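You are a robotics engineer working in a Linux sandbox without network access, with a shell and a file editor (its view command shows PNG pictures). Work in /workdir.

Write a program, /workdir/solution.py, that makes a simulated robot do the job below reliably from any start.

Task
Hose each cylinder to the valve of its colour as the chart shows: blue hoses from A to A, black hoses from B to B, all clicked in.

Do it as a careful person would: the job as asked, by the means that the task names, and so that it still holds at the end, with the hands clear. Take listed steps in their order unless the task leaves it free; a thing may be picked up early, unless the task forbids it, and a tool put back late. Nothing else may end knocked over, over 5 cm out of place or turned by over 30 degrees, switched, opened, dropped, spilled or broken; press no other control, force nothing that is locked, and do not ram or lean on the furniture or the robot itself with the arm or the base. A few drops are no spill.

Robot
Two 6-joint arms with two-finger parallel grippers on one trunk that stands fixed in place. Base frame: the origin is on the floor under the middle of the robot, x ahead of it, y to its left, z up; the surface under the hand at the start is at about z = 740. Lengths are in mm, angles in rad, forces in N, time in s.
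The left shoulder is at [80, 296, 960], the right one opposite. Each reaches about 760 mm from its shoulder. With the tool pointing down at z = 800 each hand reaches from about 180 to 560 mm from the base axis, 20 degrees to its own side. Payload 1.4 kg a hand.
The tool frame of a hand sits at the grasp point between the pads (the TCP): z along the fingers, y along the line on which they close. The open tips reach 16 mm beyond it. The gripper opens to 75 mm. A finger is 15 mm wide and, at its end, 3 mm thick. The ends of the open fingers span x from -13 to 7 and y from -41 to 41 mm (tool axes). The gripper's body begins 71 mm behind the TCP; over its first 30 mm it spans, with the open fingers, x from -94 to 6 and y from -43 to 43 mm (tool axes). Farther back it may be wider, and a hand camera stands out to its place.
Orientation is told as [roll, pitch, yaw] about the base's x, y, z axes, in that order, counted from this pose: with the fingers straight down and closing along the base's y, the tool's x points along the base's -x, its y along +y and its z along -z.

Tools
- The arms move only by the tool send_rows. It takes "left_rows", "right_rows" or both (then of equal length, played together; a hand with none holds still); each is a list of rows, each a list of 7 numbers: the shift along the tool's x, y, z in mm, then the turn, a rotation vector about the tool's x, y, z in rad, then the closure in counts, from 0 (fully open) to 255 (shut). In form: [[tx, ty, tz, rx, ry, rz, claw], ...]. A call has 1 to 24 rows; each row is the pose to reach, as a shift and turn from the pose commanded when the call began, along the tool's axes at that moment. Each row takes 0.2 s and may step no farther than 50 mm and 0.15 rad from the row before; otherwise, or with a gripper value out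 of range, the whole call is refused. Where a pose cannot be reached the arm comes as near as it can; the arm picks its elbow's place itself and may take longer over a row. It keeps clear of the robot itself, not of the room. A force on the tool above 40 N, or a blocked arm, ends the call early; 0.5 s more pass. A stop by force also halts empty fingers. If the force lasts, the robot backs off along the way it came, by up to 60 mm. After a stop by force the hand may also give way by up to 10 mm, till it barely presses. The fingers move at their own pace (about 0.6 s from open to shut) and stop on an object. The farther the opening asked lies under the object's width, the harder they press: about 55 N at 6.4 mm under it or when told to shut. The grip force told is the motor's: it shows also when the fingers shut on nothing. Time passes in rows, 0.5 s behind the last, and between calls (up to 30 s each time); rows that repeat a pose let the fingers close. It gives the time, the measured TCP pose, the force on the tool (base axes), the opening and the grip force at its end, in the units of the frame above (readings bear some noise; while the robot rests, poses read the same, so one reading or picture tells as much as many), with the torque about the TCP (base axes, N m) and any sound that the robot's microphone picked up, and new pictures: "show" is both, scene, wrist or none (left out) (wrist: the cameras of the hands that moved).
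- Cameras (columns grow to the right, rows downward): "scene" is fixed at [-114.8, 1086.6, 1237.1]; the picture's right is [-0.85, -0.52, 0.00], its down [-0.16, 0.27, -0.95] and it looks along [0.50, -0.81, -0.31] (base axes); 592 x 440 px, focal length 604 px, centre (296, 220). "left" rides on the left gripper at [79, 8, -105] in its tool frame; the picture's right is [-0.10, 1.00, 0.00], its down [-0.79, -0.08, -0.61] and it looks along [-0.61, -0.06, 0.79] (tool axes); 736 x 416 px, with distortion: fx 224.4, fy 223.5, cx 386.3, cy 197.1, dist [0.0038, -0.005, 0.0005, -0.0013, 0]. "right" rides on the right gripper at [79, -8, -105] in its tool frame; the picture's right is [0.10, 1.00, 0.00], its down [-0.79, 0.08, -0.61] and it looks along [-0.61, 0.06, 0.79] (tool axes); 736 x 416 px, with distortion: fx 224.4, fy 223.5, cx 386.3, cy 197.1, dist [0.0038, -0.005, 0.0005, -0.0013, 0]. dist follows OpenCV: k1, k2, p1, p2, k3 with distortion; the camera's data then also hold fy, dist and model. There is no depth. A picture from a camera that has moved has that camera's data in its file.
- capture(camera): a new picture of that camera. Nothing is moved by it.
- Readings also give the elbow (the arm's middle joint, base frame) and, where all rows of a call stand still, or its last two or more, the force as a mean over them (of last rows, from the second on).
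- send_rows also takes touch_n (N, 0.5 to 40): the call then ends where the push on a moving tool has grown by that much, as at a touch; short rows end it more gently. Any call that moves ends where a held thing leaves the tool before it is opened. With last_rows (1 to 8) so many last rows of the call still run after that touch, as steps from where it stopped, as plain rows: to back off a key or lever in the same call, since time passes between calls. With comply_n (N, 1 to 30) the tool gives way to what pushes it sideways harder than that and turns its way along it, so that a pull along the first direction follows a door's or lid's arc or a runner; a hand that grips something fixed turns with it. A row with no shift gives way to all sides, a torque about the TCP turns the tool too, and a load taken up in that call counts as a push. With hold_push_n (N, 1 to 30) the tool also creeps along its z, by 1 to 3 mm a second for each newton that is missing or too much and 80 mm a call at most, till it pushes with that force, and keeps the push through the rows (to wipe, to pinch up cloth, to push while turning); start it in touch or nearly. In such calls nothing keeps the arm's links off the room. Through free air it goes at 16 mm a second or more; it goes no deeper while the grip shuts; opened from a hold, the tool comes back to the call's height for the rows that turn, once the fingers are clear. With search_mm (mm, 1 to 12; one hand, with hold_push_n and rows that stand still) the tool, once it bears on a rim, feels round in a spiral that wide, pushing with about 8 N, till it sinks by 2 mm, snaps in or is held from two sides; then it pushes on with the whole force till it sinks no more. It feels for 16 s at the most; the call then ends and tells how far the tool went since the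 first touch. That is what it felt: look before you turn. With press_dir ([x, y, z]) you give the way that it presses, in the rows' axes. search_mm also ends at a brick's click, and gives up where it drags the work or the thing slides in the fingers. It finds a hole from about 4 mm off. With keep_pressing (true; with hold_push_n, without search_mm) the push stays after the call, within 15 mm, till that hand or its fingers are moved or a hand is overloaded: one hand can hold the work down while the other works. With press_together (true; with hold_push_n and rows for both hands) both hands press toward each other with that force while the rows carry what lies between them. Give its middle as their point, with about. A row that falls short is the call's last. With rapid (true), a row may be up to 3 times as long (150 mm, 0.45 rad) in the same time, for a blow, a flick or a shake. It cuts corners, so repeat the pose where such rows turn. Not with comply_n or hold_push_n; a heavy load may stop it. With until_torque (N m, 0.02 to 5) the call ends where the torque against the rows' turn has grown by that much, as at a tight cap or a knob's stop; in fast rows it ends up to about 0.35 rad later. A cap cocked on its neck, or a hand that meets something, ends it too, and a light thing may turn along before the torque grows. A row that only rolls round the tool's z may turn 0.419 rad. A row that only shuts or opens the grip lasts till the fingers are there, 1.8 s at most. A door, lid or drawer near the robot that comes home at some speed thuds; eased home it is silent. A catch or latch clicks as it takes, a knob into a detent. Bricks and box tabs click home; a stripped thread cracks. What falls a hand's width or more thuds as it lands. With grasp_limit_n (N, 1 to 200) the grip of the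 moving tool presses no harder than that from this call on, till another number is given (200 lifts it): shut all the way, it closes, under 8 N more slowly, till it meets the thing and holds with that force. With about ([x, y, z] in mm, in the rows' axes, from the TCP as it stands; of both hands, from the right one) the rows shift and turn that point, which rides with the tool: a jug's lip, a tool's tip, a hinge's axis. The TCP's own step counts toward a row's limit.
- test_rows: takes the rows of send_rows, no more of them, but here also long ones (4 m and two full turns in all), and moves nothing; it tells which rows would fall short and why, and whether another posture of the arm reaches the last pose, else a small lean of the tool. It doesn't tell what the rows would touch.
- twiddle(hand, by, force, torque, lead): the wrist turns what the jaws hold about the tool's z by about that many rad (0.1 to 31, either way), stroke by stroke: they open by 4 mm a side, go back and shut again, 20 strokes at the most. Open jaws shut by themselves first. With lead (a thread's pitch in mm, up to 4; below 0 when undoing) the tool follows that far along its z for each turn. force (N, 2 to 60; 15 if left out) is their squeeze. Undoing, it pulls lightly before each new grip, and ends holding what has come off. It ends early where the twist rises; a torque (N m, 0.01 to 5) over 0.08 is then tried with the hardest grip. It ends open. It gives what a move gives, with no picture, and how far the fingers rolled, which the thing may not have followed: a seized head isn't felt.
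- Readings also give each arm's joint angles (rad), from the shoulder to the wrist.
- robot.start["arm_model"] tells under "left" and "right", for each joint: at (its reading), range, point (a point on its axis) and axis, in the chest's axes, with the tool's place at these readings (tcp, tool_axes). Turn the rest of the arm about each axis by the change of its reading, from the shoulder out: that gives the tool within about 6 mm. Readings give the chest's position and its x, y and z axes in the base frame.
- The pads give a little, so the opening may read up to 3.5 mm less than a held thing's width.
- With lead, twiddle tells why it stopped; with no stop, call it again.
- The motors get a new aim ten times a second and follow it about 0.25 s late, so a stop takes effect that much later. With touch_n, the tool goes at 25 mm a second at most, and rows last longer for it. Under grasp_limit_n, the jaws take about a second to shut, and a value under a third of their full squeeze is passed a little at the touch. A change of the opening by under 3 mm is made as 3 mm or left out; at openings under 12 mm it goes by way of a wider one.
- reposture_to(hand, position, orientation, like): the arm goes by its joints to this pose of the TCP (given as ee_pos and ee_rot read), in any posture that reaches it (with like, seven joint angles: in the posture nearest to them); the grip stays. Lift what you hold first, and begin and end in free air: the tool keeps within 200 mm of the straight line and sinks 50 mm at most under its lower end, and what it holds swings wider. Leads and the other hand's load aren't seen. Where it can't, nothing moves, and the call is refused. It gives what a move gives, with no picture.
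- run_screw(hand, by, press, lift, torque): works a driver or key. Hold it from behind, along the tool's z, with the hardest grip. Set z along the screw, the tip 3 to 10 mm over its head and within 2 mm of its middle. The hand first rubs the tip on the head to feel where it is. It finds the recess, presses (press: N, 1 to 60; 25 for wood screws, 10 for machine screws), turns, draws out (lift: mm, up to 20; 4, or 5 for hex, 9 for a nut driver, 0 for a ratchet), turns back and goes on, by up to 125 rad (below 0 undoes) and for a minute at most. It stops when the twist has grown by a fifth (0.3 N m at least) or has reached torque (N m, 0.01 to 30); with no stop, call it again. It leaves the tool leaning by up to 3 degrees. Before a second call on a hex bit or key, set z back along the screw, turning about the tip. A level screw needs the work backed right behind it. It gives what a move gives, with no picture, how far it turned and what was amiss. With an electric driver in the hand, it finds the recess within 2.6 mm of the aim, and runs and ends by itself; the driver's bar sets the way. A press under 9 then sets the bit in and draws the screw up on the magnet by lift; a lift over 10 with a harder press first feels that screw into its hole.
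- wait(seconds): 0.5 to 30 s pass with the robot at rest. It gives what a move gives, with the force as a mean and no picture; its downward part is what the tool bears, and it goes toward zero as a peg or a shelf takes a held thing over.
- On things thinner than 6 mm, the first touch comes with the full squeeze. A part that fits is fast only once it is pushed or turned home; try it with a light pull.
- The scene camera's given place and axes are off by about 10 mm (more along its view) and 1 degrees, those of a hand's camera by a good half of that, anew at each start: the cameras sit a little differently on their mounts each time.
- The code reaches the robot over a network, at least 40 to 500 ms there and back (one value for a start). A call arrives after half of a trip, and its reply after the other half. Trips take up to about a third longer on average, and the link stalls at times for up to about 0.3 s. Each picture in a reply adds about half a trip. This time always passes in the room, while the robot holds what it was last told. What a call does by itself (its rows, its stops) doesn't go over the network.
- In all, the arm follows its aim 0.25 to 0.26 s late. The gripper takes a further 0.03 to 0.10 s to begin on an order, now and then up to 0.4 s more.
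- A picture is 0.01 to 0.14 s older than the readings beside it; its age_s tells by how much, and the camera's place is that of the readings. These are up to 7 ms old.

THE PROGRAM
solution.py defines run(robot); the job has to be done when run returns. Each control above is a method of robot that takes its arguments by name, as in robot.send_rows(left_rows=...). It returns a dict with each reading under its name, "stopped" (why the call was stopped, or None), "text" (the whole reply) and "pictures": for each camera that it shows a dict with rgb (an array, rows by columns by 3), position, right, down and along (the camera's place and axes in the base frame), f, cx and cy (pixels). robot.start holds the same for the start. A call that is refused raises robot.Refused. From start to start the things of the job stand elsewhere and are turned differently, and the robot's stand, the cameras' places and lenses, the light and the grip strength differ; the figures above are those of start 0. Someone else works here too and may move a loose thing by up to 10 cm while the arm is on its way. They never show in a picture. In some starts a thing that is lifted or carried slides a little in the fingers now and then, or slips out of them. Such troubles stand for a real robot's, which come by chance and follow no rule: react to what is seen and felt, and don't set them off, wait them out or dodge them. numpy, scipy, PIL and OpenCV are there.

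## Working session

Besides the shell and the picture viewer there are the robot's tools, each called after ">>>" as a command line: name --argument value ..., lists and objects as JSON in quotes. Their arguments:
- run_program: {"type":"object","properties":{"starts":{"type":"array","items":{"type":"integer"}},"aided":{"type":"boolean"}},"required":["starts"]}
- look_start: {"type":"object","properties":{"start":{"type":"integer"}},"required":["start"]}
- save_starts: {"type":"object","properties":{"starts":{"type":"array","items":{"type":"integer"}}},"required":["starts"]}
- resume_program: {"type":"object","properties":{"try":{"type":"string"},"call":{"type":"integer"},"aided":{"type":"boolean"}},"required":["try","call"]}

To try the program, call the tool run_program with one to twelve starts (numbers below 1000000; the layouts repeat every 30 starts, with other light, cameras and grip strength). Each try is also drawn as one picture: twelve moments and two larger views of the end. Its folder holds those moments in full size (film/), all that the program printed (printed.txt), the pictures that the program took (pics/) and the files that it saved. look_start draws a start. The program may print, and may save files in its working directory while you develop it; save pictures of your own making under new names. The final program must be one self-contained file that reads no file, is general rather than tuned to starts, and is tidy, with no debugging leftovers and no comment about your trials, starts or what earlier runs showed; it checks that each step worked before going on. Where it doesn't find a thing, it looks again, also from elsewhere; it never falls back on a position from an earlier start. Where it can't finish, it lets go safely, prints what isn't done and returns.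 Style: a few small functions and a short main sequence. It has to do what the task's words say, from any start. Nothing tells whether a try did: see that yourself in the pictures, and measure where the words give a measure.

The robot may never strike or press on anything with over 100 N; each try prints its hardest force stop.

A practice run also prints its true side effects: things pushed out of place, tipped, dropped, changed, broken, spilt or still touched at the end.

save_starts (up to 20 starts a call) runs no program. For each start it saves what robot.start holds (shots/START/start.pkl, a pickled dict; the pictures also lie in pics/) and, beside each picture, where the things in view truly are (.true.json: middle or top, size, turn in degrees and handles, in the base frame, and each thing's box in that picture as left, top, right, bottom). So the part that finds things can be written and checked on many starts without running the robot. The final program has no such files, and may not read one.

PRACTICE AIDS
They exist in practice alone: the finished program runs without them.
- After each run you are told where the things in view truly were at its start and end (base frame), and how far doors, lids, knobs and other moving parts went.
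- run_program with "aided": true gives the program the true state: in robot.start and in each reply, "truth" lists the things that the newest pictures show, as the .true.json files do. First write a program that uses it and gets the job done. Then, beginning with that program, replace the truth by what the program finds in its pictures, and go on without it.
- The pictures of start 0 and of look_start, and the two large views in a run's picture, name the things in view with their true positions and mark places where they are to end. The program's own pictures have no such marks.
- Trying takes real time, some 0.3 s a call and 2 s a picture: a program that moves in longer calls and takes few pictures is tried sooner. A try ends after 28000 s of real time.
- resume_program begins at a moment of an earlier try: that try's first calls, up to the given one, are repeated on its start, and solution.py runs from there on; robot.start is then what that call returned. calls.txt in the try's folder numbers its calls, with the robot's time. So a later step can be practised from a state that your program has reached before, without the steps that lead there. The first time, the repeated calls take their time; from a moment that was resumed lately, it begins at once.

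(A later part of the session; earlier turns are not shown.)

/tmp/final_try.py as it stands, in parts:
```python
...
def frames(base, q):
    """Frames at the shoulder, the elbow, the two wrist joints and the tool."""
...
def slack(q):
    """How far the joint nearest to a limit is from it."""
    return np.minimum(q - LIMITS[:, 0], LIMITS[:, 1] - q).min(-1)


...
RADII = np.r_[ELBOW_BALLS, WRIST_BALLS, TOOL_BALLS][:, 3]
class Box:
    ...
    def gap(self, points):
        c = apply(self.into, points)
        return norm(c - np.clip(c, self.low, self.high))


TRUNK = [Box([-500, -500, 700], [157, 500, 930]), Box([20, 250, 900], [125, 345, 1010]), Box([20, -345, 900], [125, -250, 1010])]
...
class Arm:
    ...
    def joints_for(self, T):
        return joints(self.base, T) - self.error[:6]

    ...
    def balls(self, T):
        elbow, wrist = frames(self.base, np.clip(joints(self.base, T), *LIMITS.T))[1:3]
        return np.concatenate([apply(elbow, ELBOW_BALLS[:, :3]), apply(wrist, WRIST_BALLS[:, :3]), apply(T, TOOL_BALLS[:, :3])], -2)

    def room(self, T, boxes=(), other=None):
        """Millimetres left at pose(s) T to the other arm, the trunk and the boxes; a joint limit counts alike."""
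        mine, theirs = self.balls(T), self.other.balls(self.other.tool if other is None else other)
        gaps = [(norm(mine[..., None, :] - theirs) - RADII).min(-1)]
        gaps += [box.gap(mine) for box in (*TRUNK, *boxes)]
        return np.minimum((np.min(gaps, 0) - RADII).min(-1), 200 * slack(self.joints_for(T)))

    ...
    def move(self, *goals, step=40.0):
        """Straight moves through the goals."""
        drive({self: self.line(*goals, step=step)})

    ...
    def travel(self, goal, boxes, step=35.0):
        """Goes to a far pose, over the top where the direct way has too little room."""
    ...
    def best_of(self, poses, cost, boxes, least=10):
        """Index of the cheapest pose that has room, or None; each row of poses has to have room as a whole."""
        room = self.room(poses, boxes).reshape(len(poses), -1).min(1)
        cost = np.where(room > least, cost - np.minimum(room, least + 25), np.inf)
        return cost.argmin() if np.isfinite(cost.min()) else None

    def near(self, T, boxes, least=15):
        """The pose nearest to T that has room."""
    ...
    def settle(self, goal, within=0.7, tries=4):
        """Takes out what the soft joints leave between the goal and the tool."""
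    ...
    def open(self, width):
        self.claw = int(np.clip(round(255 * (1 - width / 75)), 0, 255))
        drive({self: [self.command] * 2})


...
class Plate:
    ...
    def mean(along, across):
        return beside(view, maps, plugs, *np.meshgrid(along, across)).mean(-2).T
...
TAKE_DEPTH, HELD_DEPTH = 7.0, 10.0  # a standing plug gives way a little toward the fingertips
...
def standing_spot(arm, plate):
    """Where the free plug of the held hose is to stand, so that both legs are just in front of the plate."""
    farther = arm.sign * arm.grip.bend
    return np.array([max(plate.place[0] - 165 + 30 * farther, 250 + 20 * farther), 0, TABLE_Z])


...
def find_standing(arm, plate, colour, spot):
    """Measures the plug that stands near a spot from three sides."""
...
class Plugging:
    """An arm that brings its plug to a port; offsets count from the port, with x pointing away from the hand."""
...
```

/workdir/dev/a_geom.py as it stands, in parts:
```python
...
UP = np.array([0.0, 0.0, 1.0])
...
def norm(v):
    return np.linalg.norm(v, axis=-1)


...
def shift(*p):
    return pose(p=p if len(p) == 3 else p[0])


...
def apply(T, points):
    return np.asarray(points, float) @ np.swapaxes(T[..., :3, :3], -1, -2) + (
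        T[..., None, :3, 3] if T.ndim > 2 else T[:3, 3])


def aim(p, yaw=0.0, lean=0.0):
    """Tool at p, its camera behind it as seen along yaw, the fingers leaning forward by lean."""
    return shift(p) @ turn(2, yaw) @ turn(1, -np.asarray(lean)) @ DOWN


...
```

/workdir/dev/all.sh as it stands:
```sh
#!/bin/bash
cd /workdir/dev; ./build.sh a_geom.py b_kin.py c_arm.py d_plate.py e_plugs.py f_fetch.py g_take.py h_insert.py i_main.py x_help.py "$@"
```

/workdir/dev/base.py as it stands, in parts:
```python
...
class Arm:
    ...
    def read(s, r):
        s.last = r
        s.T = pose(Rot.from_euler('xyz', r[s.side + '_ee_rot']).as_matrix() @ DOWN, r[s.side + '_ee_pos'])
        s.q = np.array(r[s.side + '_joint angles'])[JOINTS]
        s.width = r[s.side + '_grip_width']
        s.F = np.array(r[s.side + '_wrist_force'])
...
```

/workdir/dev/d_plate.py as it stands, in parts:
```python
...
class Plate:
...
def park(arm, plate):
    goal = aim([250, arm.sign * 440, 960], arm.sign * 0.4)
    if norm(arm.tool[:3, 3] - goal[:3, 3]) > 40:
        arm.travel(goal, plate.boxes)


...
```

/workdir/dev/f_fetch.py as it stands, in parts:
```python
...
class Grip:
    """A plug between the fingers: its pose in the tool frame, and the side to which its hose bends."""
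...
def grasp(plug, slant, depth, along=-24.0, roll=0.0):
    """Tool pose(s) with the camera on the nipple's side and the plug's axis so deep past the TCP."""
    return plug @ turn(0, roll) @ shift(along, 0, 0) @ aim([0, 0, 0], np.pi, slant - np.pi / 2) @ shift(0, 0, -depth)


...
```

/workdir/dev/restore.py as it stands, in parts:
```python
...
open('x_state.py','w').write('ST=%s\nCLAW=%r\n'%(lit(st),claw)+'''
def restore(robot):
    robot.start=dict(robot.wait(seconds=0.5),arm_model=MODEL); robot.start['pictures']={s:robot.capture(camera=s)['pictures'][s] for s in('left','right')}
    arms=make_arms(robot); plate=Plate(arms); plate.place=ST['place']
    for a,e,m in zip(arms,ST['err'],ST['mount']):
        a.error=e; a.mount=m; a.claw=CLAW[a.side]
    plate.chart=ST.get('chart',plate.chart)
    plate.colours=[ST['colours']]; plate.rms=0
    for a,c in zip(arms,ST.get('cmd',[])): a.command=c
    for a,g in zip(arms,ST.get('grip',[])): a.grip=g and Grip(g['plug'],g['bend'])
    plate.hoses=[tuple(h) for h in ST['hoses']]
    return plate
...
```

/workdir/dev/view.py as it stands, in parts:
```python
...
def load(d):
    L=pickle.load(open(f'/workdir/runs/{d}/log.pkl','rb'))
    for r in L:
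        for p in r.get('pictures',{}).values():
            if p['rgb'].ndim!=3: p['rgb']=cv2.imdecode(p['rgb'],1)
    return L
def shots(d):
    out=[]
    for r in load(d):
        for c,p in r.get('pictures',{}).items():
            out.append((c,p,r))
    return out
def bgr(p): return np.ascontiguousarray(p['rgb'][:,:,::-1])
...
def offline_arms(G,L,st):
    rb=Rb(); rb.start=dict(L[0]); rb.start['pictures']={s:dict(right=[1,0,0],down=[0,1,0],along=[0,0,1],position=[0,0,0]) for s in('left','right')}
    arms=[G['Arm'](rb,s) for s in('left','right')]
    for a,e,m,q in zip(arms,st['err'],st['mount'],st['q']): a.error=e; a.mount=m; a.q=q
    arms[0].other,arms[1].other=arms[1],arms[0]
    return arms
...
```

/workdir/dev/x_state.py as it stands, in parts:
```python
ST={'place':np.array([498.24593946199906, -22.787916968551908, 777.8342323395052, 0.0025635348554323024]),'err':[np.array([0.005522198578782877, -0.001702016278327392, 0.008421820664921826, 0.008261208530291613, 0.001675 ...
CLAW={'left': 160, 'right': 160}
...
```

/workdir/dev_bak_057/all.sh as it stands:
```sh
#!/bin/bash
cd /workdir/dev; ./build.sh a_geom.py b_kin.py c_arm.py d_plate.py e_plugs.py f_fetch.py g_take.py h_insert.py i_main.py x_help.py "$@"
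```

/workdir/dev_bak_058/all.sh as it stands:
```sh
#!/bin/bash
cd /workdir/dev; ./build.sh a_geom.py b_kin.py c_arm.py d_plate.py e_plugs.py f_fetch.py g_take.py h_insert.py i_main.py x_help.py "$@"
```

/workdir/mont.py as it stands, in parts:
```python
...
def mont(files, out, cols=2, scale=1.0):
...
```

```bash
cd /workdir/dev; cat > t123.py <<'EOF'
import sys,glob,re,numpy as np
def nums(s): return [float(x) for x in re.findall(r'-?\d+\.?\d*',s)]
np.set_printoptions(precision=1,suppress=True,linewidth=200)
from collections import defaultdict
D=defaultdict(list)
for run in sys.argv[1].split(','):
  for d in sorted(glob.glob('/workdir/runs/%s_start*'%run)):
    seen=set(); cur={}
    for l in open(d+'/notes.txt'):
        m=re.search(r'STEP \((\d+), (\d+)\)',l)
        if m: hose=int(m[1]),int(m[2])
        m=re.search(r'\] (land|drag|pulse) (left|right)',l)
        if not m: continue
        port=hose[m[2]=='right']; key=(port,m[1])
        if key in seen: continue
        seen.add(key); V=[nums(x) for x in re.findall(r'\[([^]]*)\]',l)[1:]]
        c=cur.setdefault(port,{})
        if m[1]=='land': c['hover']=V[0]
        if m[1]=='drag': c['land']=V[0]; c['drop']=V[-1]; c['sunk']=nums(l)[-1]
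        if m[1]=='pulse': c['right']=V[0]; c['ok']='True' in l
    for p,c in cur.items():
        if len(c)==6: D[p].append([*c['hover'],*c['land'],*c['drop'],*(np.array(c['right'])-c['drop'])[:2],c['sunk'],c['ok']])
for p in sorted(D):
    A=np.array(D[p]); print('%2d n%d'%(p,len(A)),'hover',A[:,:3].mean(0),'land',A[:,3:6].mean(0),'drop',A[:,6:9].mean(0),'shift',A[:,9:11].mean(0),A[:,9].std().round(1),'sunk %.1f first %.2f'%(A[:,11].mean(),A[:,12].mean()))
if len(sys.argv)>2: print(np.array(D[int(sys.argv[2])]))
EOF
python3 t123.py 055,056,057 1
```

```text
 0 n35 hover [9.4 3.  6.4] land [ 8.2 -0.5 -1.5] drop [ 1.5 -0.2 -1.7] shift [ 1.9 -1.2] 1.7 sunk 4.9 first 0.94
 1 n33 hover [ 9.2 -0.2  5.3] land [ 9.1 -0.7  0.4] drop [-2.8 -0.1 -0.3] shift [ 2.9 -0.5] 2.2 sunk 5.2 first 0.45
 2 n21 hover [8.7 3.5 6.1] land [9.5 0.6 0.9] drop [-4.6 -0.3  0.5] shift [ 1.5 -0.2] 0.9 sunk 6.7 first 0.71
 3 n23 hover [11.6 -0.9  7. ] land [ 9.2  0.7 -1.3] drop [ 2.1  0.3 -1.6] shift [1.8 1.1] 0.9 sunk 5.4 first 0.87
 4 n21 hover [7.7 1.2 4.8] land [ 7.9 -1.8 -1.5] drop [ 0.6 -0.1 -1.5] shift [ 1.7 -1.2] 2.4 sunk 4.7 first 0.90
 5 n23 hover [ 7.9 -0.8  5.4] land [ 9.5 -1.   0.4] drop [-2.4 -0.2 -0.2] shift [ 1.7 -1. ] 0.7 sunk 6.4 first 0.78
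 6 n24 hover [9.2 1.9 5.5] land [8.7 1.6 0.7] drop [-3.1 -0.  -0.3] shift [1.8 0.9] 0.9 sunk 7.0 first 0.83
 7 n24 hover [12.2 -0.5  7.1] land [10.1  1.2 -1.2] drop [ 1.9  0.2 -1.7] shift [2.  1.2] 0.9 sunk 6.0 first 0.96
 8 n24 hover [ 8.6 -0.2  5.9] land [ 8.5 -1.9 -1.2] drop [ 1.7 -0.2 -2.1] shift [ 1.6 -1.4] 0.8 sunk 5.6 first 0.96
 9 n24 hover [ 9.  -0.7  5.7] land [ 9.3 -1.6  0.1] drop [-2.2 -0.  -0.4] shift [ 1.9 -1.2] 1.0 sunk 6.4 first 0.88
10 n36 hover [9.  2.1 3.6] land [9.7 1.8 0.8] drop [-4.7  0.   0.4] shift [2.2 0.7] 2.1 sunk 7.3 first 0.72
11 n25 hover [12.5  1.6  7.5] land [ 9.9  3.5 -1.1] drop [-0.2  0.2 -1.1] shift [2.1 1.2] 1.0 sunk 6.1 first 0.92
[[  7.9  -0.5   5.5   8.   -1.1   0.8  -4.8   0.5   0.2   1.4   0.5   5.9   1. ]
 [ 10.3  -2.    6.2  10.6  -1.3   1.1 -11.8  -0.2   1.   10.   -0.9   1.    0. ]
 [ 12.6  -1.6   6.8  10.4  -3.4   0.1  -1.7   0.1  -1.5   2.1  -0.5   7.1   1. ]
 [ 10.5  -3.6   7.6   8.8  -4.2   1.3  -5.1   1.3   0.2   4.2   1.3   6.5   1. ]
 [  8.2  -1.4   6.1  10.6   2.5   0.7  -1.5  -1.   -1.    1.9  -1.6   1.1   0. ]
 [  7.9   2.1   2.8   7.4  -0.8  -1.    1.3  -0.6  -2.1   0.4  -2.5   5.    0. ]
 [  8.5  -0.2   2.7   9.6  -1.9   0.5  -3.9   0.5   0.7   2.1  -0.1   5.1   1. ]
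 [  7.7   0.4   5.9   6.6   0.2  -0.1  -0.3  -0.   -1.2   0.2  -0.5   5.4   0. ]
 [  8.8   1.    4.    8.1   0.6   0.6  -3.1   0.3   0.1   4.2  -0.7   4.2   1. ]
 [  8.5  -0.1   4.    7.5  -0.9   0.7  -3.2   0.2  -0.3   2.1  -1.3   6.7   1. ]
 [ 10.9  -0.9   5.4   9.5  -1.4   0.7  -2.8  -0.9  -0.    3.6  -2.    5.1   0. ]
 [  9.3   1.6   4.2   7.9   1.1   0.1  -1.2  -0.   -0.4   1.    0.2   4.9   1. ]
 [  9.4   2.1   4.8  10.    1.8   0.9  -3.7   0.4   0.2   1.4   3.    6.    1. ]
 [  8.9   0.2   5.3  11.2   1.4   0.   -1.2  -1.1  -0.2   2.3  -1.7   3.8   0. ]
 [  8.6   0.    4.4   8.1  -0.   -0.3   0.   -0.2  -0.9   3.5  -0.9   4.6   0. ]
 [  9.3   1.3   5.7  10.   -0.5   0.8  -6.1  -0.1   0.3   1.7  -1.3   6.9   0. ]
 [  9.2   1.8   5.7  11.7   1.6   1.6  -6.5  -0.1   1.2   3.3   2.7   5.8   0. ]
 [  8.6   0.3   6.2   8.5  -0.4   1.4  -4.4  -0.2   0.1   5.7  -0.8   5.5   0. ]
 [ 11.    2.9   5.5   9.2   1.    0.4  -3.2   1.1  -0.5   2.2   2.9   5.    0. ]
 [  6.9  -0.5   5.2   8.1  -1.2   0.   -0.6  -0.3  -0.4   1.3  -0.5   5.8   1. ]
 [  9.5   0.8   6.    7.2  -1.   -0.5   0.5   0.3  -1.2   2.6  -0.2   3.9   0. ]
 [ 11.1  -1.5   4.6   9.7  -2.1   0.   -1.3   0.1  -0.9   1.6  -1.8   5.7   1. ]
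 [  9.9   0.5   6.    8.4   0.4   0.5  -0.5   0.3  -0.7   6.8  -1.4   4.2   0. ]
 [  9.7   1.5   4.9  10.7   1.3   0.6  -3.5   0.2  -1.    3.8   0.8   4.5   0. ]
 [  7.2  -1.5   3.6   7.6  -3.1  -0.2   0.6  -0.8  -0.7   4.1  -2.1   3.4   0. ]
 [  7.9  -0.6   4.3   9.3  -2.    0.4  -2.6  -0.9  -0.5   0.9  -1.7   6.6   1. ]
 [  6.9  -1.6   4.4  11.4  -0.7   1.1  -7.    0.2   0.5   2.5   0.    6.8   0. ]
 [ 13.1  -0.5   8.7  11.3  -2.    0.6  -2.7  -0.6   0.    1.8  -1.5   6.8   1. ]
 [  7.7  -3.8   7.2   9.9  -1.5   0.6  -6.5   0.4   1.    2.9   0.2   7.5   1. ]
 [  8.7  -0.9   4.6   8.5  -0.4  -0.   -1.3  -0.1  -0.2   1.5  -0.9   5.    1. ]
 [  8.7  -0.5   4.6   8.3  -0.9   1.   -2.5   0.2  -0.6   8.7   0.8   5.5   0. ]
 [  9.1  -1.7   4.4   7.5  -2.1  -0.9   1.8  -0.8  -1.8   3.1  -2.1   3.7   0. ]
 [ 10.8   0.9   6.2   8.7  -0.9   0.6  -3.9   0.    0.3   1.5  -0.4   6.    1. ]]
```

```bash
cd /workdir/dev; cat > t124.py <<'EOF'
from view import *
G={'dbg':lambda *a:None,'keep':keep}
for f in 'a_geom b_kin c_arm d_plate e_plugs f_fetch g_take h_insert'.split(): exec(open(f+'.py').read(),G)
globals().update(G)
for d,yaw in (('057_start188',-55),('057_start204',-55),('057_start183',-35),('057_start202',-55)):
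    L=pickle.load(open(f'/workdir/runs/{d}/log.pkl','rb')); st=[r for r in L if r.get('tag')=='over' and len(r['st']['hoses'])==4][0]['st']
    arms=offline_arms(G,L,st); plate=Plate(arms); plate.place=st['place']; plate.chart=st['chart']
    arm=arms[0]; arm.grip=Grip(st['grip'][0]['plug'],1); e=Plugging(arm,plate,1,np.radians(yaw),0.8,0,0,0)
    print(d,plate.place.round(2))
    for tilt in (0.012,-0.045,-0.1):
        o='  tilt %5.1f'%np.degrees(tilt)
        for name,way in (('x',e.frame[0,:3]),('side',np.array([0,1.,0])),('fwd',np.array([1.,0,0]))):
            aims=np.array([e.aims(tilt,np.array([0,0,-6.]),out*way-25*UP) for out in range(0,11,2)])
            T=frames(arm.base,aims)[-1]; o+=' | %s %s'%(name,arm.room(T).round().astype(int))
        T=T[:1] if 0 else frames(arm.base,np.array([e.aims(tilt,np.array([0,0,-6.]),-25*UP)]))[-1]
        b=arm.balls(T)[0]; g=np.array([box.gap(b)-RADII for box in TRUNK]); i=np.unravel_index(g.argmin(),g.shape)
        print(o,'box/ball',i,b[i[1]].round(),'slack %.2f'%slack(arm.joints_for(T))[0])
EOF
python3 t124.py
```

```text
057_start188 [390.4   68.52 778.13  -0.02]
  tilt   0.7 | x [-18 -17  -4   9  12  15] | side [-18 -18 -12  -3   6  11] | fwd [-18 -18 -11  -2   8  11] box/ball (np.int64(0), np.int64(17)) [145. 305. 777.] slack 0.17
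  tilt  -2.6 | x [-18 -18  -7  -1   2   4] | side [-18 -18 -14  -5  -1   1] | fwd [-18 -18 -15  -6  -2   0] box/ball (np.int64(0), np.int64(17)) [142. 303. 766.] slack 0.14
  tilt  -5.7 | x [-18 -18 -13 -10  -7  -4] | side [-18 -18 -15 -12 -10  -8] | fwd [-18 -18 -16 -13 -11  -9] box/ball (np.int64(0), np.int64(2)) [186. 272. 937.] slack 0.12
057_start204 [387.16  76.42 778.27  -0.  ]
  tilt   0.7 | x [-18 -11   1   4   6   9] | side [-18 -15  -5   1   3   5] | fwd [-18 -14  -5   1   3   5] box/ball (np.int64(0), np.int64(17)) [151. 305. 775.] slack 0.13
  tilt  -2.6 | x [-18 -13 -10  -7  -4  -1] | side [-18 -17 -11  -9  -7  -5] | fwd [-18 -17 -11  -9  -7  -5] box/ball (np.int64(0), np.int64(17)) [149. 304. 765.] slack 0.10
  tilt  -5.7 | x [-24 -22 -19 -16 -13 -11] | side [-24 -22 -20 -18 -16 -14] | fwd [-24 -22 -20 -19 -17 -15] box/ball (np.int64(0), np.int64(2)) [179. 272. 940.] slack 0.08
057_start183 [457.01 -13.02 777.62   0.03]
  tilt   0.7 | x [-17  -8   1  11  20  29] | side [-17 -14 -12 -10  -8  -6] | fwd [-17  -7   2  11  21  30] box/ball (np.int64(0), np.int64(17)) [158. 222. 769.] slack 0.44
  tilt  -2.6 | x [-18 -12  -3   6  15  23] | side [-18 -18 -17 -14 -13 -11] | fwd [-18 -12  -3   6  15  21] box/ball (np.int64(0), np.int64(17)) [154. 225. 758.] slack 0.39
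  tilt  -5.7 | x [-18 -16  -7   2  10  14] | side [-18 -18 -18 -18 -16 -14] | fwd [-18 -16  -7   2  11  13] box/ball (np.int64(0), np.int64(17)) [151. 228. 747.] slack 0.36
057_start202 [459.6   66.3  777.63  -0.02]
  tilt   0.7 | x [18 31 44 58 71 75] | side [18 28 38 47 57 66] | fwd [18 27 36 45 54 63] box/ball (np.int64(0), np.int64(17)) [193. 303. 770.] slack 0.42
  tilt  -2.6 | x [14 27 40 53 63 66] | side [14 24 33 43 53 62] | fwd [14 22 31 40 48 57] box/ball (np.int64(0), np.int64(17)) [189. 302. 759.] slack 0.38
  tilt  -5.7 | x [11 24 37 50 55 58] | side [11 21 31 40 50 55] | fwd [11 19 27 36 44 52] box/ball (np.int64(0), np.int64(17)) [186. 299. 748.] slack 0.35
```

```bash
cd /workdir/dev; for x in 057_start187:340 057_start202:896 056_start164:446 057_start196:546 055_start140:1107 055_start146:804; do d=${x%:*}; n=${x#*:}; awk -v n=$n '{k=substr($1,2)+0} k<n && /STEP/{l=$0} END{print FILENAME, l}' ../runs/$d/notes.txt | cut -c9-; done; cat build.sh; cat x_rec.py 2>/dev/null | head -60; ls *.py | tr '\n' ' ' | sed 's/t[0-9]*\.py //g'; cat t25.py m2.py | head -40
```

```text
057_start187/notes.txt [330 546s] STEP (8, 6) blue ['left']
057_start202/notes.txt [886 1096s] STEP (1, 11) black ['right']
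056_start164/notes.txt [435 544s] STEP (1, 11) black ['right']
057_start196/notes.txt [534 920s] STEP (4, 2) blue ['left']
055_start140/notes.txt [1097 1464s] STEP (0, 10) blue ['left']
055_start146/notes.txt [793 1251s] STEP (0, 10) blue ['left']
#!/bin/sh
cd /workdir/dev; cat "$@" model.py z_dev.py > ../solution.py; python3 -m py_compile ../solution.py; date
a_geom.py b_kin.py base.py c_arm.py cam.py d_plate.py e1.py e10.py e11.py e12.py e13.py e14.py e15.py e16.py e17.py e18.py e19.py e2.py e20.py e21.py e22.py e23.py e24.py e25.py e26.py e27.py e28.py e29.py e3.py e30.py e31.py e32.py e33.py e4.py e5.py e6.py e7.py e8.py e9.py e_plugs.py e_probe.py e_res.py e_two.py ed.py ed100.py ev.py f_fetch.py final.py g_take.py h0.py h_inseri_main.py linm.py m2.py model.py off.py old_plugs.py p1.py p2.py p3.py p4.py p5.py p6.py p7.py p8.py restore.py ring0.py view.py x_help.py x_lim.py x_rep.py x_state.py z_dev.py from view import *
import os
if os.path.exists("/workdir/v/m.png"): os.remove("/workdir/v/m.png")
ims=[]
for a in sys.argv[2:]:
    s,ns=a.split(':')
    S={r['n']:(c,p,r) for c,p,r in shots(sys.argv[1]+'_start'+s)}
    for n in map(int,ns.split(',')):
        n=max(k for k in S if k<=n); c,p,r=S[n]; im=bgr(p); cv2.putText(im,'%s:%d %s'%(s,n,c),(5,15),0,0.5,(0,255,255),1); ims.append(im)
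        print(s,n,[(np.array(t['centre'],int).tolist(),t.get('tilt')) for t in r.get('truth',[]) if 'plug' in t['name'] and (abs(t['centre'][1])<150 or t['centre'][2]>750)])
mont(ims,'/workdir/v/m.png',2)
from view import *
ims=[]
for a in sys.argv[2:]:
    s,ns=a.split(':')
    S={r['n']:(c,p,r) for c,p,r in shots(sys.argv[1]+'_start'+s)}
    for n in map(int,ns.split(',')):
        n=max(k for k in S if k<=n); c,p,r=S[n]; im=cv2.resize(bgr(p)[90:250,320:480],None,fx=2.5,fy=2.5,interpolation=cv2.INTER_CUBIC); cv2.putText(im,'%s:%d %s'%(s,n,c),(5,15),0,0.5,(0,255,255),1); ims.append(im)
mont(ims,'/workdir/v/m.png',4)
```

```bash
cd /workdir/dev; cat z_dev.py | head -50; cat > restore2.py <<'EOF'
# restore2.py RUN:N ... -> x_state.py that picks the state by the robot's time
import subprocess,sys
out=[]
for a in sys.argv[1:]:
    d,n=a.split(':'); subprocess.run(['python3','restore.py',d,n],check=True); s=open('x_state.py').read().split('\n')
    t=[float(l.split()[1]) for l in open(f'/workdir/runs/{d}/calls.txt') if l.split()[0]==n][0]
    out.append('(%r,%s,%s)'%(t,s[0][3:],s[1][5:]))
body='\n'.join(s[2:]).replace("def restore(robot):\n","def restore(robot):\n    _,ST,CLAW=min(STS,key=lambda s:abs(s[0]-robot.start['t']))\n")
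open('x_state.py','w').write('STS=['+',\n'.join(out)+']\n'+body)
EOF
python3 restore2.py 057_start187:330 057_start202:886 056_start164:435 055_start146:793; tail -14 x_state.py | cut -c1-150; sed -n '328,332p' ../runs/057_start187/calls.txt
```

```text
import pickle, time, traceback
np.set_printoptions(precision=3, suppress=True, linewidth=220)
LOG=[]; NOTES=[]; REC=[None]
def dbg(*a):
    r=REC[0]
    NOTES.append(('[%d %.0fs] '%(r.n,r.t) if r else '')+' '.join(str(round(x,2)) if isinstance(x,float) else str(x) for x in a))
def keep(tag,**k): LOG.append(dict(tag=tag,n=REC[0].n if REC[0] else 0,**k))
class Rec:
    def __init__(s,robot):
        s.r=robot; s.n=0; s.t=0; s.start=dict(robot.start); s.Refused=robot.Refused; s.truth=s.start.get('truth')
        s.start.setdefault('arm_model',MODEL)
        LOG.append(s.slim(s.start,'start',{}))
    def slim(s,r,name,kw):
        d={k:v for k,v in r.items()}; d['call']=name; d['n']=s.n; d['kw']=kw
        if 'pictures' in d: d['pictures']={c:{**p,'rgb':cv2.imencode('.png',p['rgb'])[1]} for c,p in d['pictures'].items()}
        return d
    def __getattr__(s,name):
        def f(**kw):
            r=getattr(s.r,name)(**kw); s.n+=1; s.t=r.get('t',s.t)
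            if r.get('truth'): s.truth=r['truth']
            LOG.append(s.slim(r,name,kw))
            extra=[l for l in r['text'].split('\n') if not l.startswith(('left_','right_','chest','t:','stops so far','left joints','right joints'))]
            if extra and name!='capture': dbg('  >>',' | '.join(extra)[:300])
            return r
        return f
_run=run
def run(robot):
    REC[0]=Rec(robot); t0=time.process_time()
    try: _run(REC[0])
    except Exception: NOTES.append(traceback.format_exc()); print(traceback.format_exc().strip().split('\n')[-1][:80])
    finally:
        NOTES.append('cpu %.0f'%(time.process_time()-t0))
        pickle.dump(LOG,open('log.pkl','wb')); open('notes.txt','w').write('\n'.join(NOTES)+'\n')
(1250.7,{'place':np.array([443.78019577346106, 118.24983958832186, 777.7676840066316, -0.020511571342885004]),'err':[np.array([-0.03687973289016349, -

def restore(robot):
    _,ST,CLAW=min(STS,key=lambda s:abs(s[0]-robot.start['t']))
    robot.start=dict(robot.wait(seconds=0.5),arm_model=MODEL); robot.start['pictures']={s:robot.capture(camera=s)['pictures'][s] for s in('left','righ
    arms=make_arms(robot); plate=Plate(arms); plate.place=ST['place']
    for a,e,m in zip(arms,ST['err'],ST['mount']):
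        a.error=e; a.mount=m; a.claw=CLAW[a.side]
    plate.chart=ST.get('chart',plate.chart)
    plate.colours=[ST['colours']]; plate.rms=0
    for a,c in zip(arms,ST.get('cmd',[])): a.command=c
    for a,g in zip(arms,ST.get('grip',[])): a.grip=g and Grip(g['plug'],g['bend'])
    plate.hoses=[tuple(h) for h in ST['hoses']]
    return plate
328 541.5 s send_rows
329 543.0 s send_rows
330 545.5 s send_rows
331 550.0 s send_rows
332 552.3 s send_rows
```

```bash
cd /workdir/dev; cat > e34.py <<'EOF'


def free_truth(plate, holder, colour, cams):
    for c in cams:
        r = holder.robot.capture(camera=c)
    best = None
    for rec in LOG[-len(cams):]:
        for t in rec.get('truth') or []:
            if t['name'] == colour + ' hose plug' and 745 < t['centre'][2] < 775 and abs(t['centre'][1]) < 120 and t['centre'][0] < plate.place[0] - 80:
                best = np.round(t['centre'], 1).tolist(), t.get('tilt')
    return best


def trial(plate, holder, colour, drag, pitch, slant, low):
    arm = holder.other
    s, side, spot = holder.sign, -holder.sign * holder.grip.bend, standing_spot(holder, plate)
    def holding(y, z):
        return aim(spot + [62 * side, s * y, z], -s * np.pi / 2, holder.grip.slant + pitch)
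    holder.travel(holder.near(holding(50 - drag, 165), plate.boxes, 0), plate.boxes, 15)
    holder.robot.wait(seconds=1.5)
    holder.move(holding(50 - drag, 90), holding(50, low), step=8)
    t0 = free_truth(plate, holder, colour, [holder.side])
    try:
        plug = find_standing(arm, plate, colour, spot)
    except Mishap:
        holder.grip.bend *= -1
        dbg('TRIAL', drag, pitch, 'not seen', t0); park(arm, plate); return
    t1 = free_truth(plate, holder, colour, [holder.side])
    roll = np.arange(0, 6.28, 0.05)
    at = grasp(plug, slant, TAKE_DEPTH, roll=roll)
    poses = np.stack([at @ shift(15, 0, -35), at], 1)
    best = arm.best_of(poses, 100 * norm(at[:, :2, 1] - [arm.sign, 0]) + 3 * np.maximum(-arm.room(poses, plate.boxes).min(1), 0), plate.solid, 2)
    if best is None:
        dbg('TRIAL', drag, pitch, 'no room', t0, t1); park(arm, plate); return
    before, at = poses[best]
    arm.open(32); arm.travel(before, plate.boxes, 25); arm.settle(before, 1.5)
    t2 = free_truth(plate, holder, colour, [holder.side])
    arm.move(at, step=8); arm.settle(at, 1.5, 2)
    t3 = free_truth(plate, holder, colour, [arm.side, 'scene', holder.side])
    dbg('TRIAL', drag, round(pitch, 2), round(np.degrees(slant)), 'est', apply(plug, [-19, 0, 0]).round(1), np.degrees(plug[:2, 0]).round(), t0, t1, t2, t3)
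    arm.move(before, shift(60 * UP) @ arm.tool @ shift(15, 0, -90), step=15)


def run(robot):
    plate = restore(robot)
    holder = [a for a in plate.arms if a.grip][0]
    colour = 'blue' if holder.side == 'left' else 'black'
    park(holder.other, plate)
    for drag, pitch, slant, low in ((20, 0, 59, 60), (10, 0.15, 59, 66), (40, 0, 62, 60), (20, 0.15, 62, 66)):
        trial(plate, holder, colour, drag, pitch, np.radians(slant), low)
EOF
./all.sh x_state.py e34.py
```

```text
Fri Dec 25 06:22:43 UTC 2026
```

>>> resume_program --try "057_start187" --call 330 --aided true

```text
start 187: the program ran to its end; ended at 689 s after 89 calls; force stops 0; side effects: air blue hose0 b is still touched; air blue hose0 b does not stay where it was left; picture: runs/060_start187/film.png
truly, at the start (base frame, mm): blue air hose middle [241.0, 350.0, 744.0]; blue hose plug middle [239.0, 247.0, 746.0], turned 17.0 degrees; blue hose plug middle [299.0, 265.0, 746.0], turned 17.0 degrees; blue air hose middle [419.0, 368.0, 744.0]; blue hose plug middle [375.0, 275.0, 746.0], turned -7.0 degrees; blue hose plug middle [437.0, 267.0, 746.0], turned -7.0 degrees; blue air hose middle [546.0, 250.0, 744.0]; blue hose plug middle [554.0, 148.0, 746.0], turned 22.0 degrees; blue hose plug middle [612.0, 171.0, 746.0], turned 22.0 degrees; black air hose middle [229.0, -262.0, 744.0]; black hose plug middle [203.0, -162.0, 746.0], turned -3.0 degrees; black hose plug middle [265.0, -165.0, 746.0], turned -3.0 degrees; black air hose middle [434.0, -414.0, 746.0]; black hose plug middle [378.0, -325.0, 747.0], turned 18.0 degrees; black hose plug middle [422.0, -319.0, 747.0], turned 26.0 degrees; black air hose middle [457.0, -353.0, 750.0]
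truly, at the end (base frame, mm): blue air hose middle [257.0, 21.0, 872.0]; blue hose plug middle [265.0, 11.0, 758.0], turned 170.0 degrees; blue hose plug middle [206.0, 34.0, 796.0], turned -178.0 degrees; blue air hose middle [419.0, 368.0, 744.0]; blue hose plug middle [375.0, 275.0, 746.0], turned -7.0 degrees; blue hose plug middle [437.0, 267.0, 746.0], turned -7.0 degrees; blue air hose middle [546.0, 250.0, 744.0]; blue hose plug middle [554.0, 148.0, 746.0], turned 22.0 degrees; blue hose plug middle [612.0, 171.0, 746.0], turned 22.0 degrees; black air hose middle [427.0, -46.0, 876.0]; black hose plug middle [456.0, 42.0, 788.0], turned -171.0 degrees; black hose plug middle [400.0, -139.0, 788.0], turned -175.0 degrees; black air hose middle [434.0, -414.0, 746.0]; black hose plug middle [378.0, -325.0, 747.0], turned 18.0 degrees; black hose plug middle [422.0, -319.0, 747.0], turned 26.0 degrees; black air hose middle [457.0, -353.0, 750.0]
```

>>> resume_program --try "056_start164" --call 435 --aided true

```text
start 164: the program ran to its end; ended at 667 s after 90 calls; force stops 0; side effects: air black hose2 b is still touched; picture: runs/061_start164/film.png
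truly, at the start (base frame, mm): blue air hose middle [239.0, 360.0, 746.0]; blue hose plug middle [206.0, 273.0, 748.0], turned 148.0 degrees; blue hose plug middle [231.0, 264.0, 747.0], turned -174.0 degrees; blue air hose middle [332.0, 320.0, 744.0]; blue hose plug middle [348.0, 218.0, 746.0], turned 27.0 degrees; blue hose plug middle [404.0, 246.0, 746.0], turned 26.0 degrees; blue air hose middle [472.0, 364.0, 744.0]; blue hose plug middle [448.0, 264.0, 746.0], turned 4.0 degrees; blue hose plug middle [510.0, 268.0, 746.0], turned 4.0 degrees; black air hose middle [256.0, -409.0, 746.0]; black hose plug middle [232.0, -310.0, 747.0], turned -4.0 degrees; black hose plug middle [290.0, -312.0, 747.0], turned -3.0 degrees; black air hose middle [279.0, -331.0, 744.0]; black hose plug middle [282.0, -227.0, 746.0], turned -19.0 degrees; black hose plug middle [341.0, -248.0, 746.0], turned -19.0 degrees; black air hose middle [483.0, -336.0, 744.0]
truly, at the end (base frame, mm): blue air hose middle [239.0, 360.0, 746.0]; blue hose plug middle [206.0, 273.0, 748.0], turned 148.0 degrees; blue hose plug middle [231.0, 264.0, 747.0], turned -174.0 degrees; blue air hose middle [396.0, 19.0, 878.0]; blue hose plug middle [456.0, -44.0, 788.0], turned 159.0 degrees; blue hose plug middle [344.0, 93.0, 788.0], turned 178.0 degrees; blue air hose middle [472.0, 364.0, 744.0]; blue hose plug middle [448.0, 264.0, 746.0], turned 4.0 degrees; blue hose plug middle [510.0, 268.0, 746.0], turned 4.0 degrees; black air hose middle [256.0, -409.0, 746.0]; black hose plug middle [232.0, -310.0, 747.0], turned -4.0 degrees; black hose plug middle [290.0, -312.0, 747.0], turned -3.0 degrees; black air hose middle [279.0, -331.0, 744.0]; black hose plug middle [282.0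, -227.0, 746.0], turned -19.0 degrees; black hose plug middle [341.0, -248.0, 746.0], turned -19.0 degrees; black air hose middle [247.0, 4.0, 848.0]
```

```bash
cd /workdir/runs; for d in $(ls -d 059* 060* 2>/dev/null); do echo $d; grep "TRIAL\|Error\|MISHAP" $d/notes.txt | cut -c1-230; done
```

```text
060_start187
[24 582s] TRIAL 20 0 59 est [265.3  -7.1 759.1] [ -5. -11.] ([262.0, -8.0, 759.0], 9) ([262.0, -8.0, 759.0], 9) ([265.0, -7.0, 758.0], 10) ([265.0, -6.0, 758.0], 12)
[46 617s] TRIAL 10 0.15 59 est [268.7  17.  759. ] [ -7. -11.] ([266.0, 16.0, 758.0], 10) ([266.0, 16.0, 758.0], 10) ([266.0, 16.0, 758.0], 10) ([266.0, 18.0, 758.0], 13)
[67 651s] TRIAL 40 0 62 est [268.2 -15.4 759.1] [ -7. -11.] ([265.0, -19.0, 758.0], 14) ([265.0, -19.0, 758.0], 14) ([265.0, -19.0, 758.0], 14) ([265.0, -19.0, 758.0], 14)
[88 684s] TRIAL 20 0.15 62 est [267.7  13.4 759. ] [ -9. -11.] ([265.0, 11.0, 758.0], 12) ([265.0, 11.0, 758.0], 12) ([265.0, 11.0, 758.0], 12) ([265.0, 11.0, 758.0], 12)
```

```bash
cd /workdir/runs; grep "TRIAL\|Error\|MISHAP" 061*/notes.txt | cut -c1-230; cd ../dev; python3 - <<'EOF'
from view import *
ims=[]
for d,ns in (('060_start187',(22,23,24,86,87,88)),('061_start164',(22,23,24,25,26,27))):
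    S=[(r['n'],c,p) for c,p,r in shots(d)]
    sc=[i for i,s in enumerate(S) if s[1]=='scene']
    for i in sc[:4]:
        n,c,p=S[i+1]; im=bgr(p)[:300,186:586].copy(); cv2.putText(im,'%s:%d %s'%(d[-3:],n,c),(5,15),0,0.5,(0,255,255),1); ims.append(im)
    for i in sc[:4]:
        n,c,p=S[i-1]; im=bgr(p)[:300,186:586].copy(); cv2.putText(im,'%s:%d %s'%(d[-3:],n,c),(5,15),0,0.5,(0,255,255),1); ims.append(im)
mont(ims,'/workdir/v/m.png',4)
EOF
```

```text
[26 579s] TRIAL 20 0 59 est [259.   21.9 757.8] [-22.  17.] ([266.0, 20.0, 759.0], 6) ([269.0, 19.0, 758.0], 15) ([256.0, -7.0, 759.0], 8) ([260.0, -12.0, 758.0], 19)
[49 608s] TRIAL 10 0.15 59 est [248.2   5.9 758.9] [-13.  11.] None None ([204.0, -77.0, 754.0], 47) ([194.0, -104.0, 753.0], 50)
[77 642s] TRIAL 40 0 62 est [238.5 -29.  757.6] [27. 11.] None None None None
[89 661s] TRIAL 20 0.15 not seen None
```

View /workdir/v/m.png

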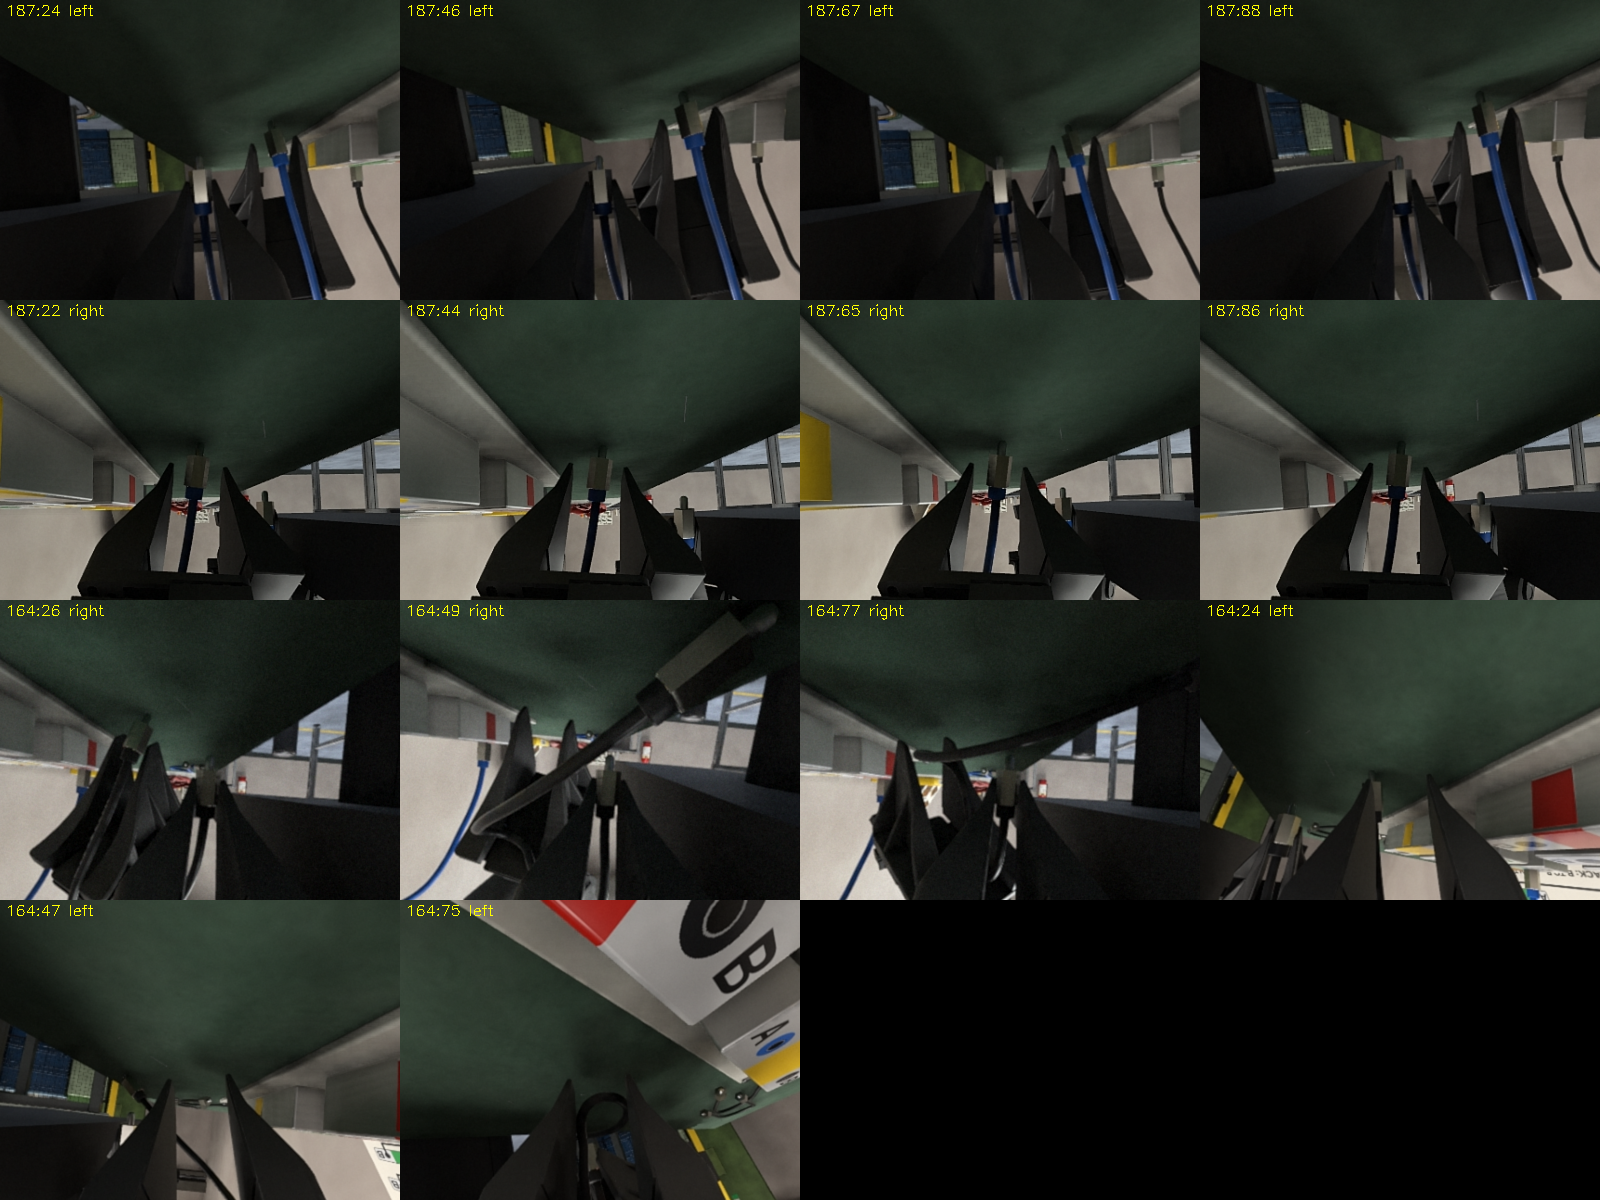

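```bash
cd /workdir/dev; cat > t125.py <<'EOF'
import sys,glob,re,numpy as np
def nums(s): return [float(x) for x in re.findall(r'-?\d+\.?\d*',s)]
R=[]
for run in sys.argv[1].split(','):
  for d in sorted(glob.glob('/workdir/runs/%s_start*'%run)):
    fresh={'left':None,'right':None}
    for l in open(d+'/notes.txt'):
        m=re.search(r'STEP \((\d+), (\d+)\)',l)
        if m: hose=int(m[1]),int(m[2])
        m=re.search(r'\] (take|drag|pulse|land) (left|right)',l)
        if not m: continue
        s=m[2]
        if m[1]=='take': fresh[s]=dict(port=hose[s=='right'],p=[],n=0); R.append(fresh[s]); continue
        c=fresh[s]
        if c is None: continue
        V=[nums(x) for x in re.findall(r'\[([^]]*)\]',l)[1:]]
        if m[1]=='land':
            c['n']+=1
            if c['n']>1: fresh[s]=None
        if m[1]=='drag': c['z']=V[0][2]; c['drop']=V[-1][0]; c['sunk']=nums(l)[-1]
        if m[1]=='pulse':
            c['p'].append((nums(l.split(s)[1])[0],'True' in l))
            if 'True' in l: fresh[s]=None
R=[c for c in R if 'z' in c]
for name,sel in (('port1',lambda c:c['port']==1),('others',lambda c:c['port']!=1)):
  for lo,hi in ((-9,-0.4),(-0.4,0),(0,0.4),(0.4,0.8),(0.8,1.2),(1.2,9)):
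    S=[c for c in R if sel(c) and lo<=c['z']<hi]
    from collections import Counter
    print(name,lo,hi,len(S),'sunk %.1f'%np.mean([c['sunk'] for c in S]) if S else '',sorted(Counter(('%+.0f'%c['p'][-1][0] if c['p'] and c['p'][-1][1] else 'X' if c['p'] else 'noseat') for c in S).items()))
EOF
python3 t125.py 053,055,056,057
```

```text
port1 -9 -0.4 6 sunk 4.4 [('+1', 1), ('-3', 1), ('-6', 1), ('-9', 1), ('X', 2)]
port1 -0.4 0 3 sunk 4.5 [('-2', 1), ('X', 2)]
port1 0 0.4 9 sunk 5.3 [('+1', 7), ('X', 2)]
port1 0.4 0.8 16 sunk 5.7 [('+1', 7), ('+4', 2), ('-2', 1), ('-6', 1), ('X', 2), ('noseat', 3)]
port1 0.8 1.2 12 sunk 5.0 [('+1', 4), ('+4', 2), ('X', 3), ('noseat', 3)]
port1 1.2 9 10 sunk 5.6 [('+1', 1), ('+4', 1), ('X', 6), ('noseat', 2)]
others -9 -0.4 18 sunk 4.5 [('+1', 11), ('-2', 1), ('-3', 1), ('-6', 1), ('X', 2), ('noseat', 2)]
others -0.4 0 22 sunk 6.0 [('+1', 18), ('-6', 2), ('X', 1), ('noseat', 1)]
others 0 0.4 29 sunk 6.4 [('+1', 26), ('-2', 1), ('-6', 1), ('noseat', 1)]
others 0.4 0.8 44 sunk 6.8 [('+1', 35), ('+4', 2), ('-2', 5), ('noseat', 2)]
others 0.8 1.2 38 sunk 6.9 [('+1', 31), ('-2', 4), ('-3', 1), ('X', 1), ('noseat', 1)]
others 1.2 9 35 sunk 7.8 [('+1', 22), ('+4', 3), ('+7', 1), ('-2', 6), ('-6', 2), ('noseat', 1)]
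```

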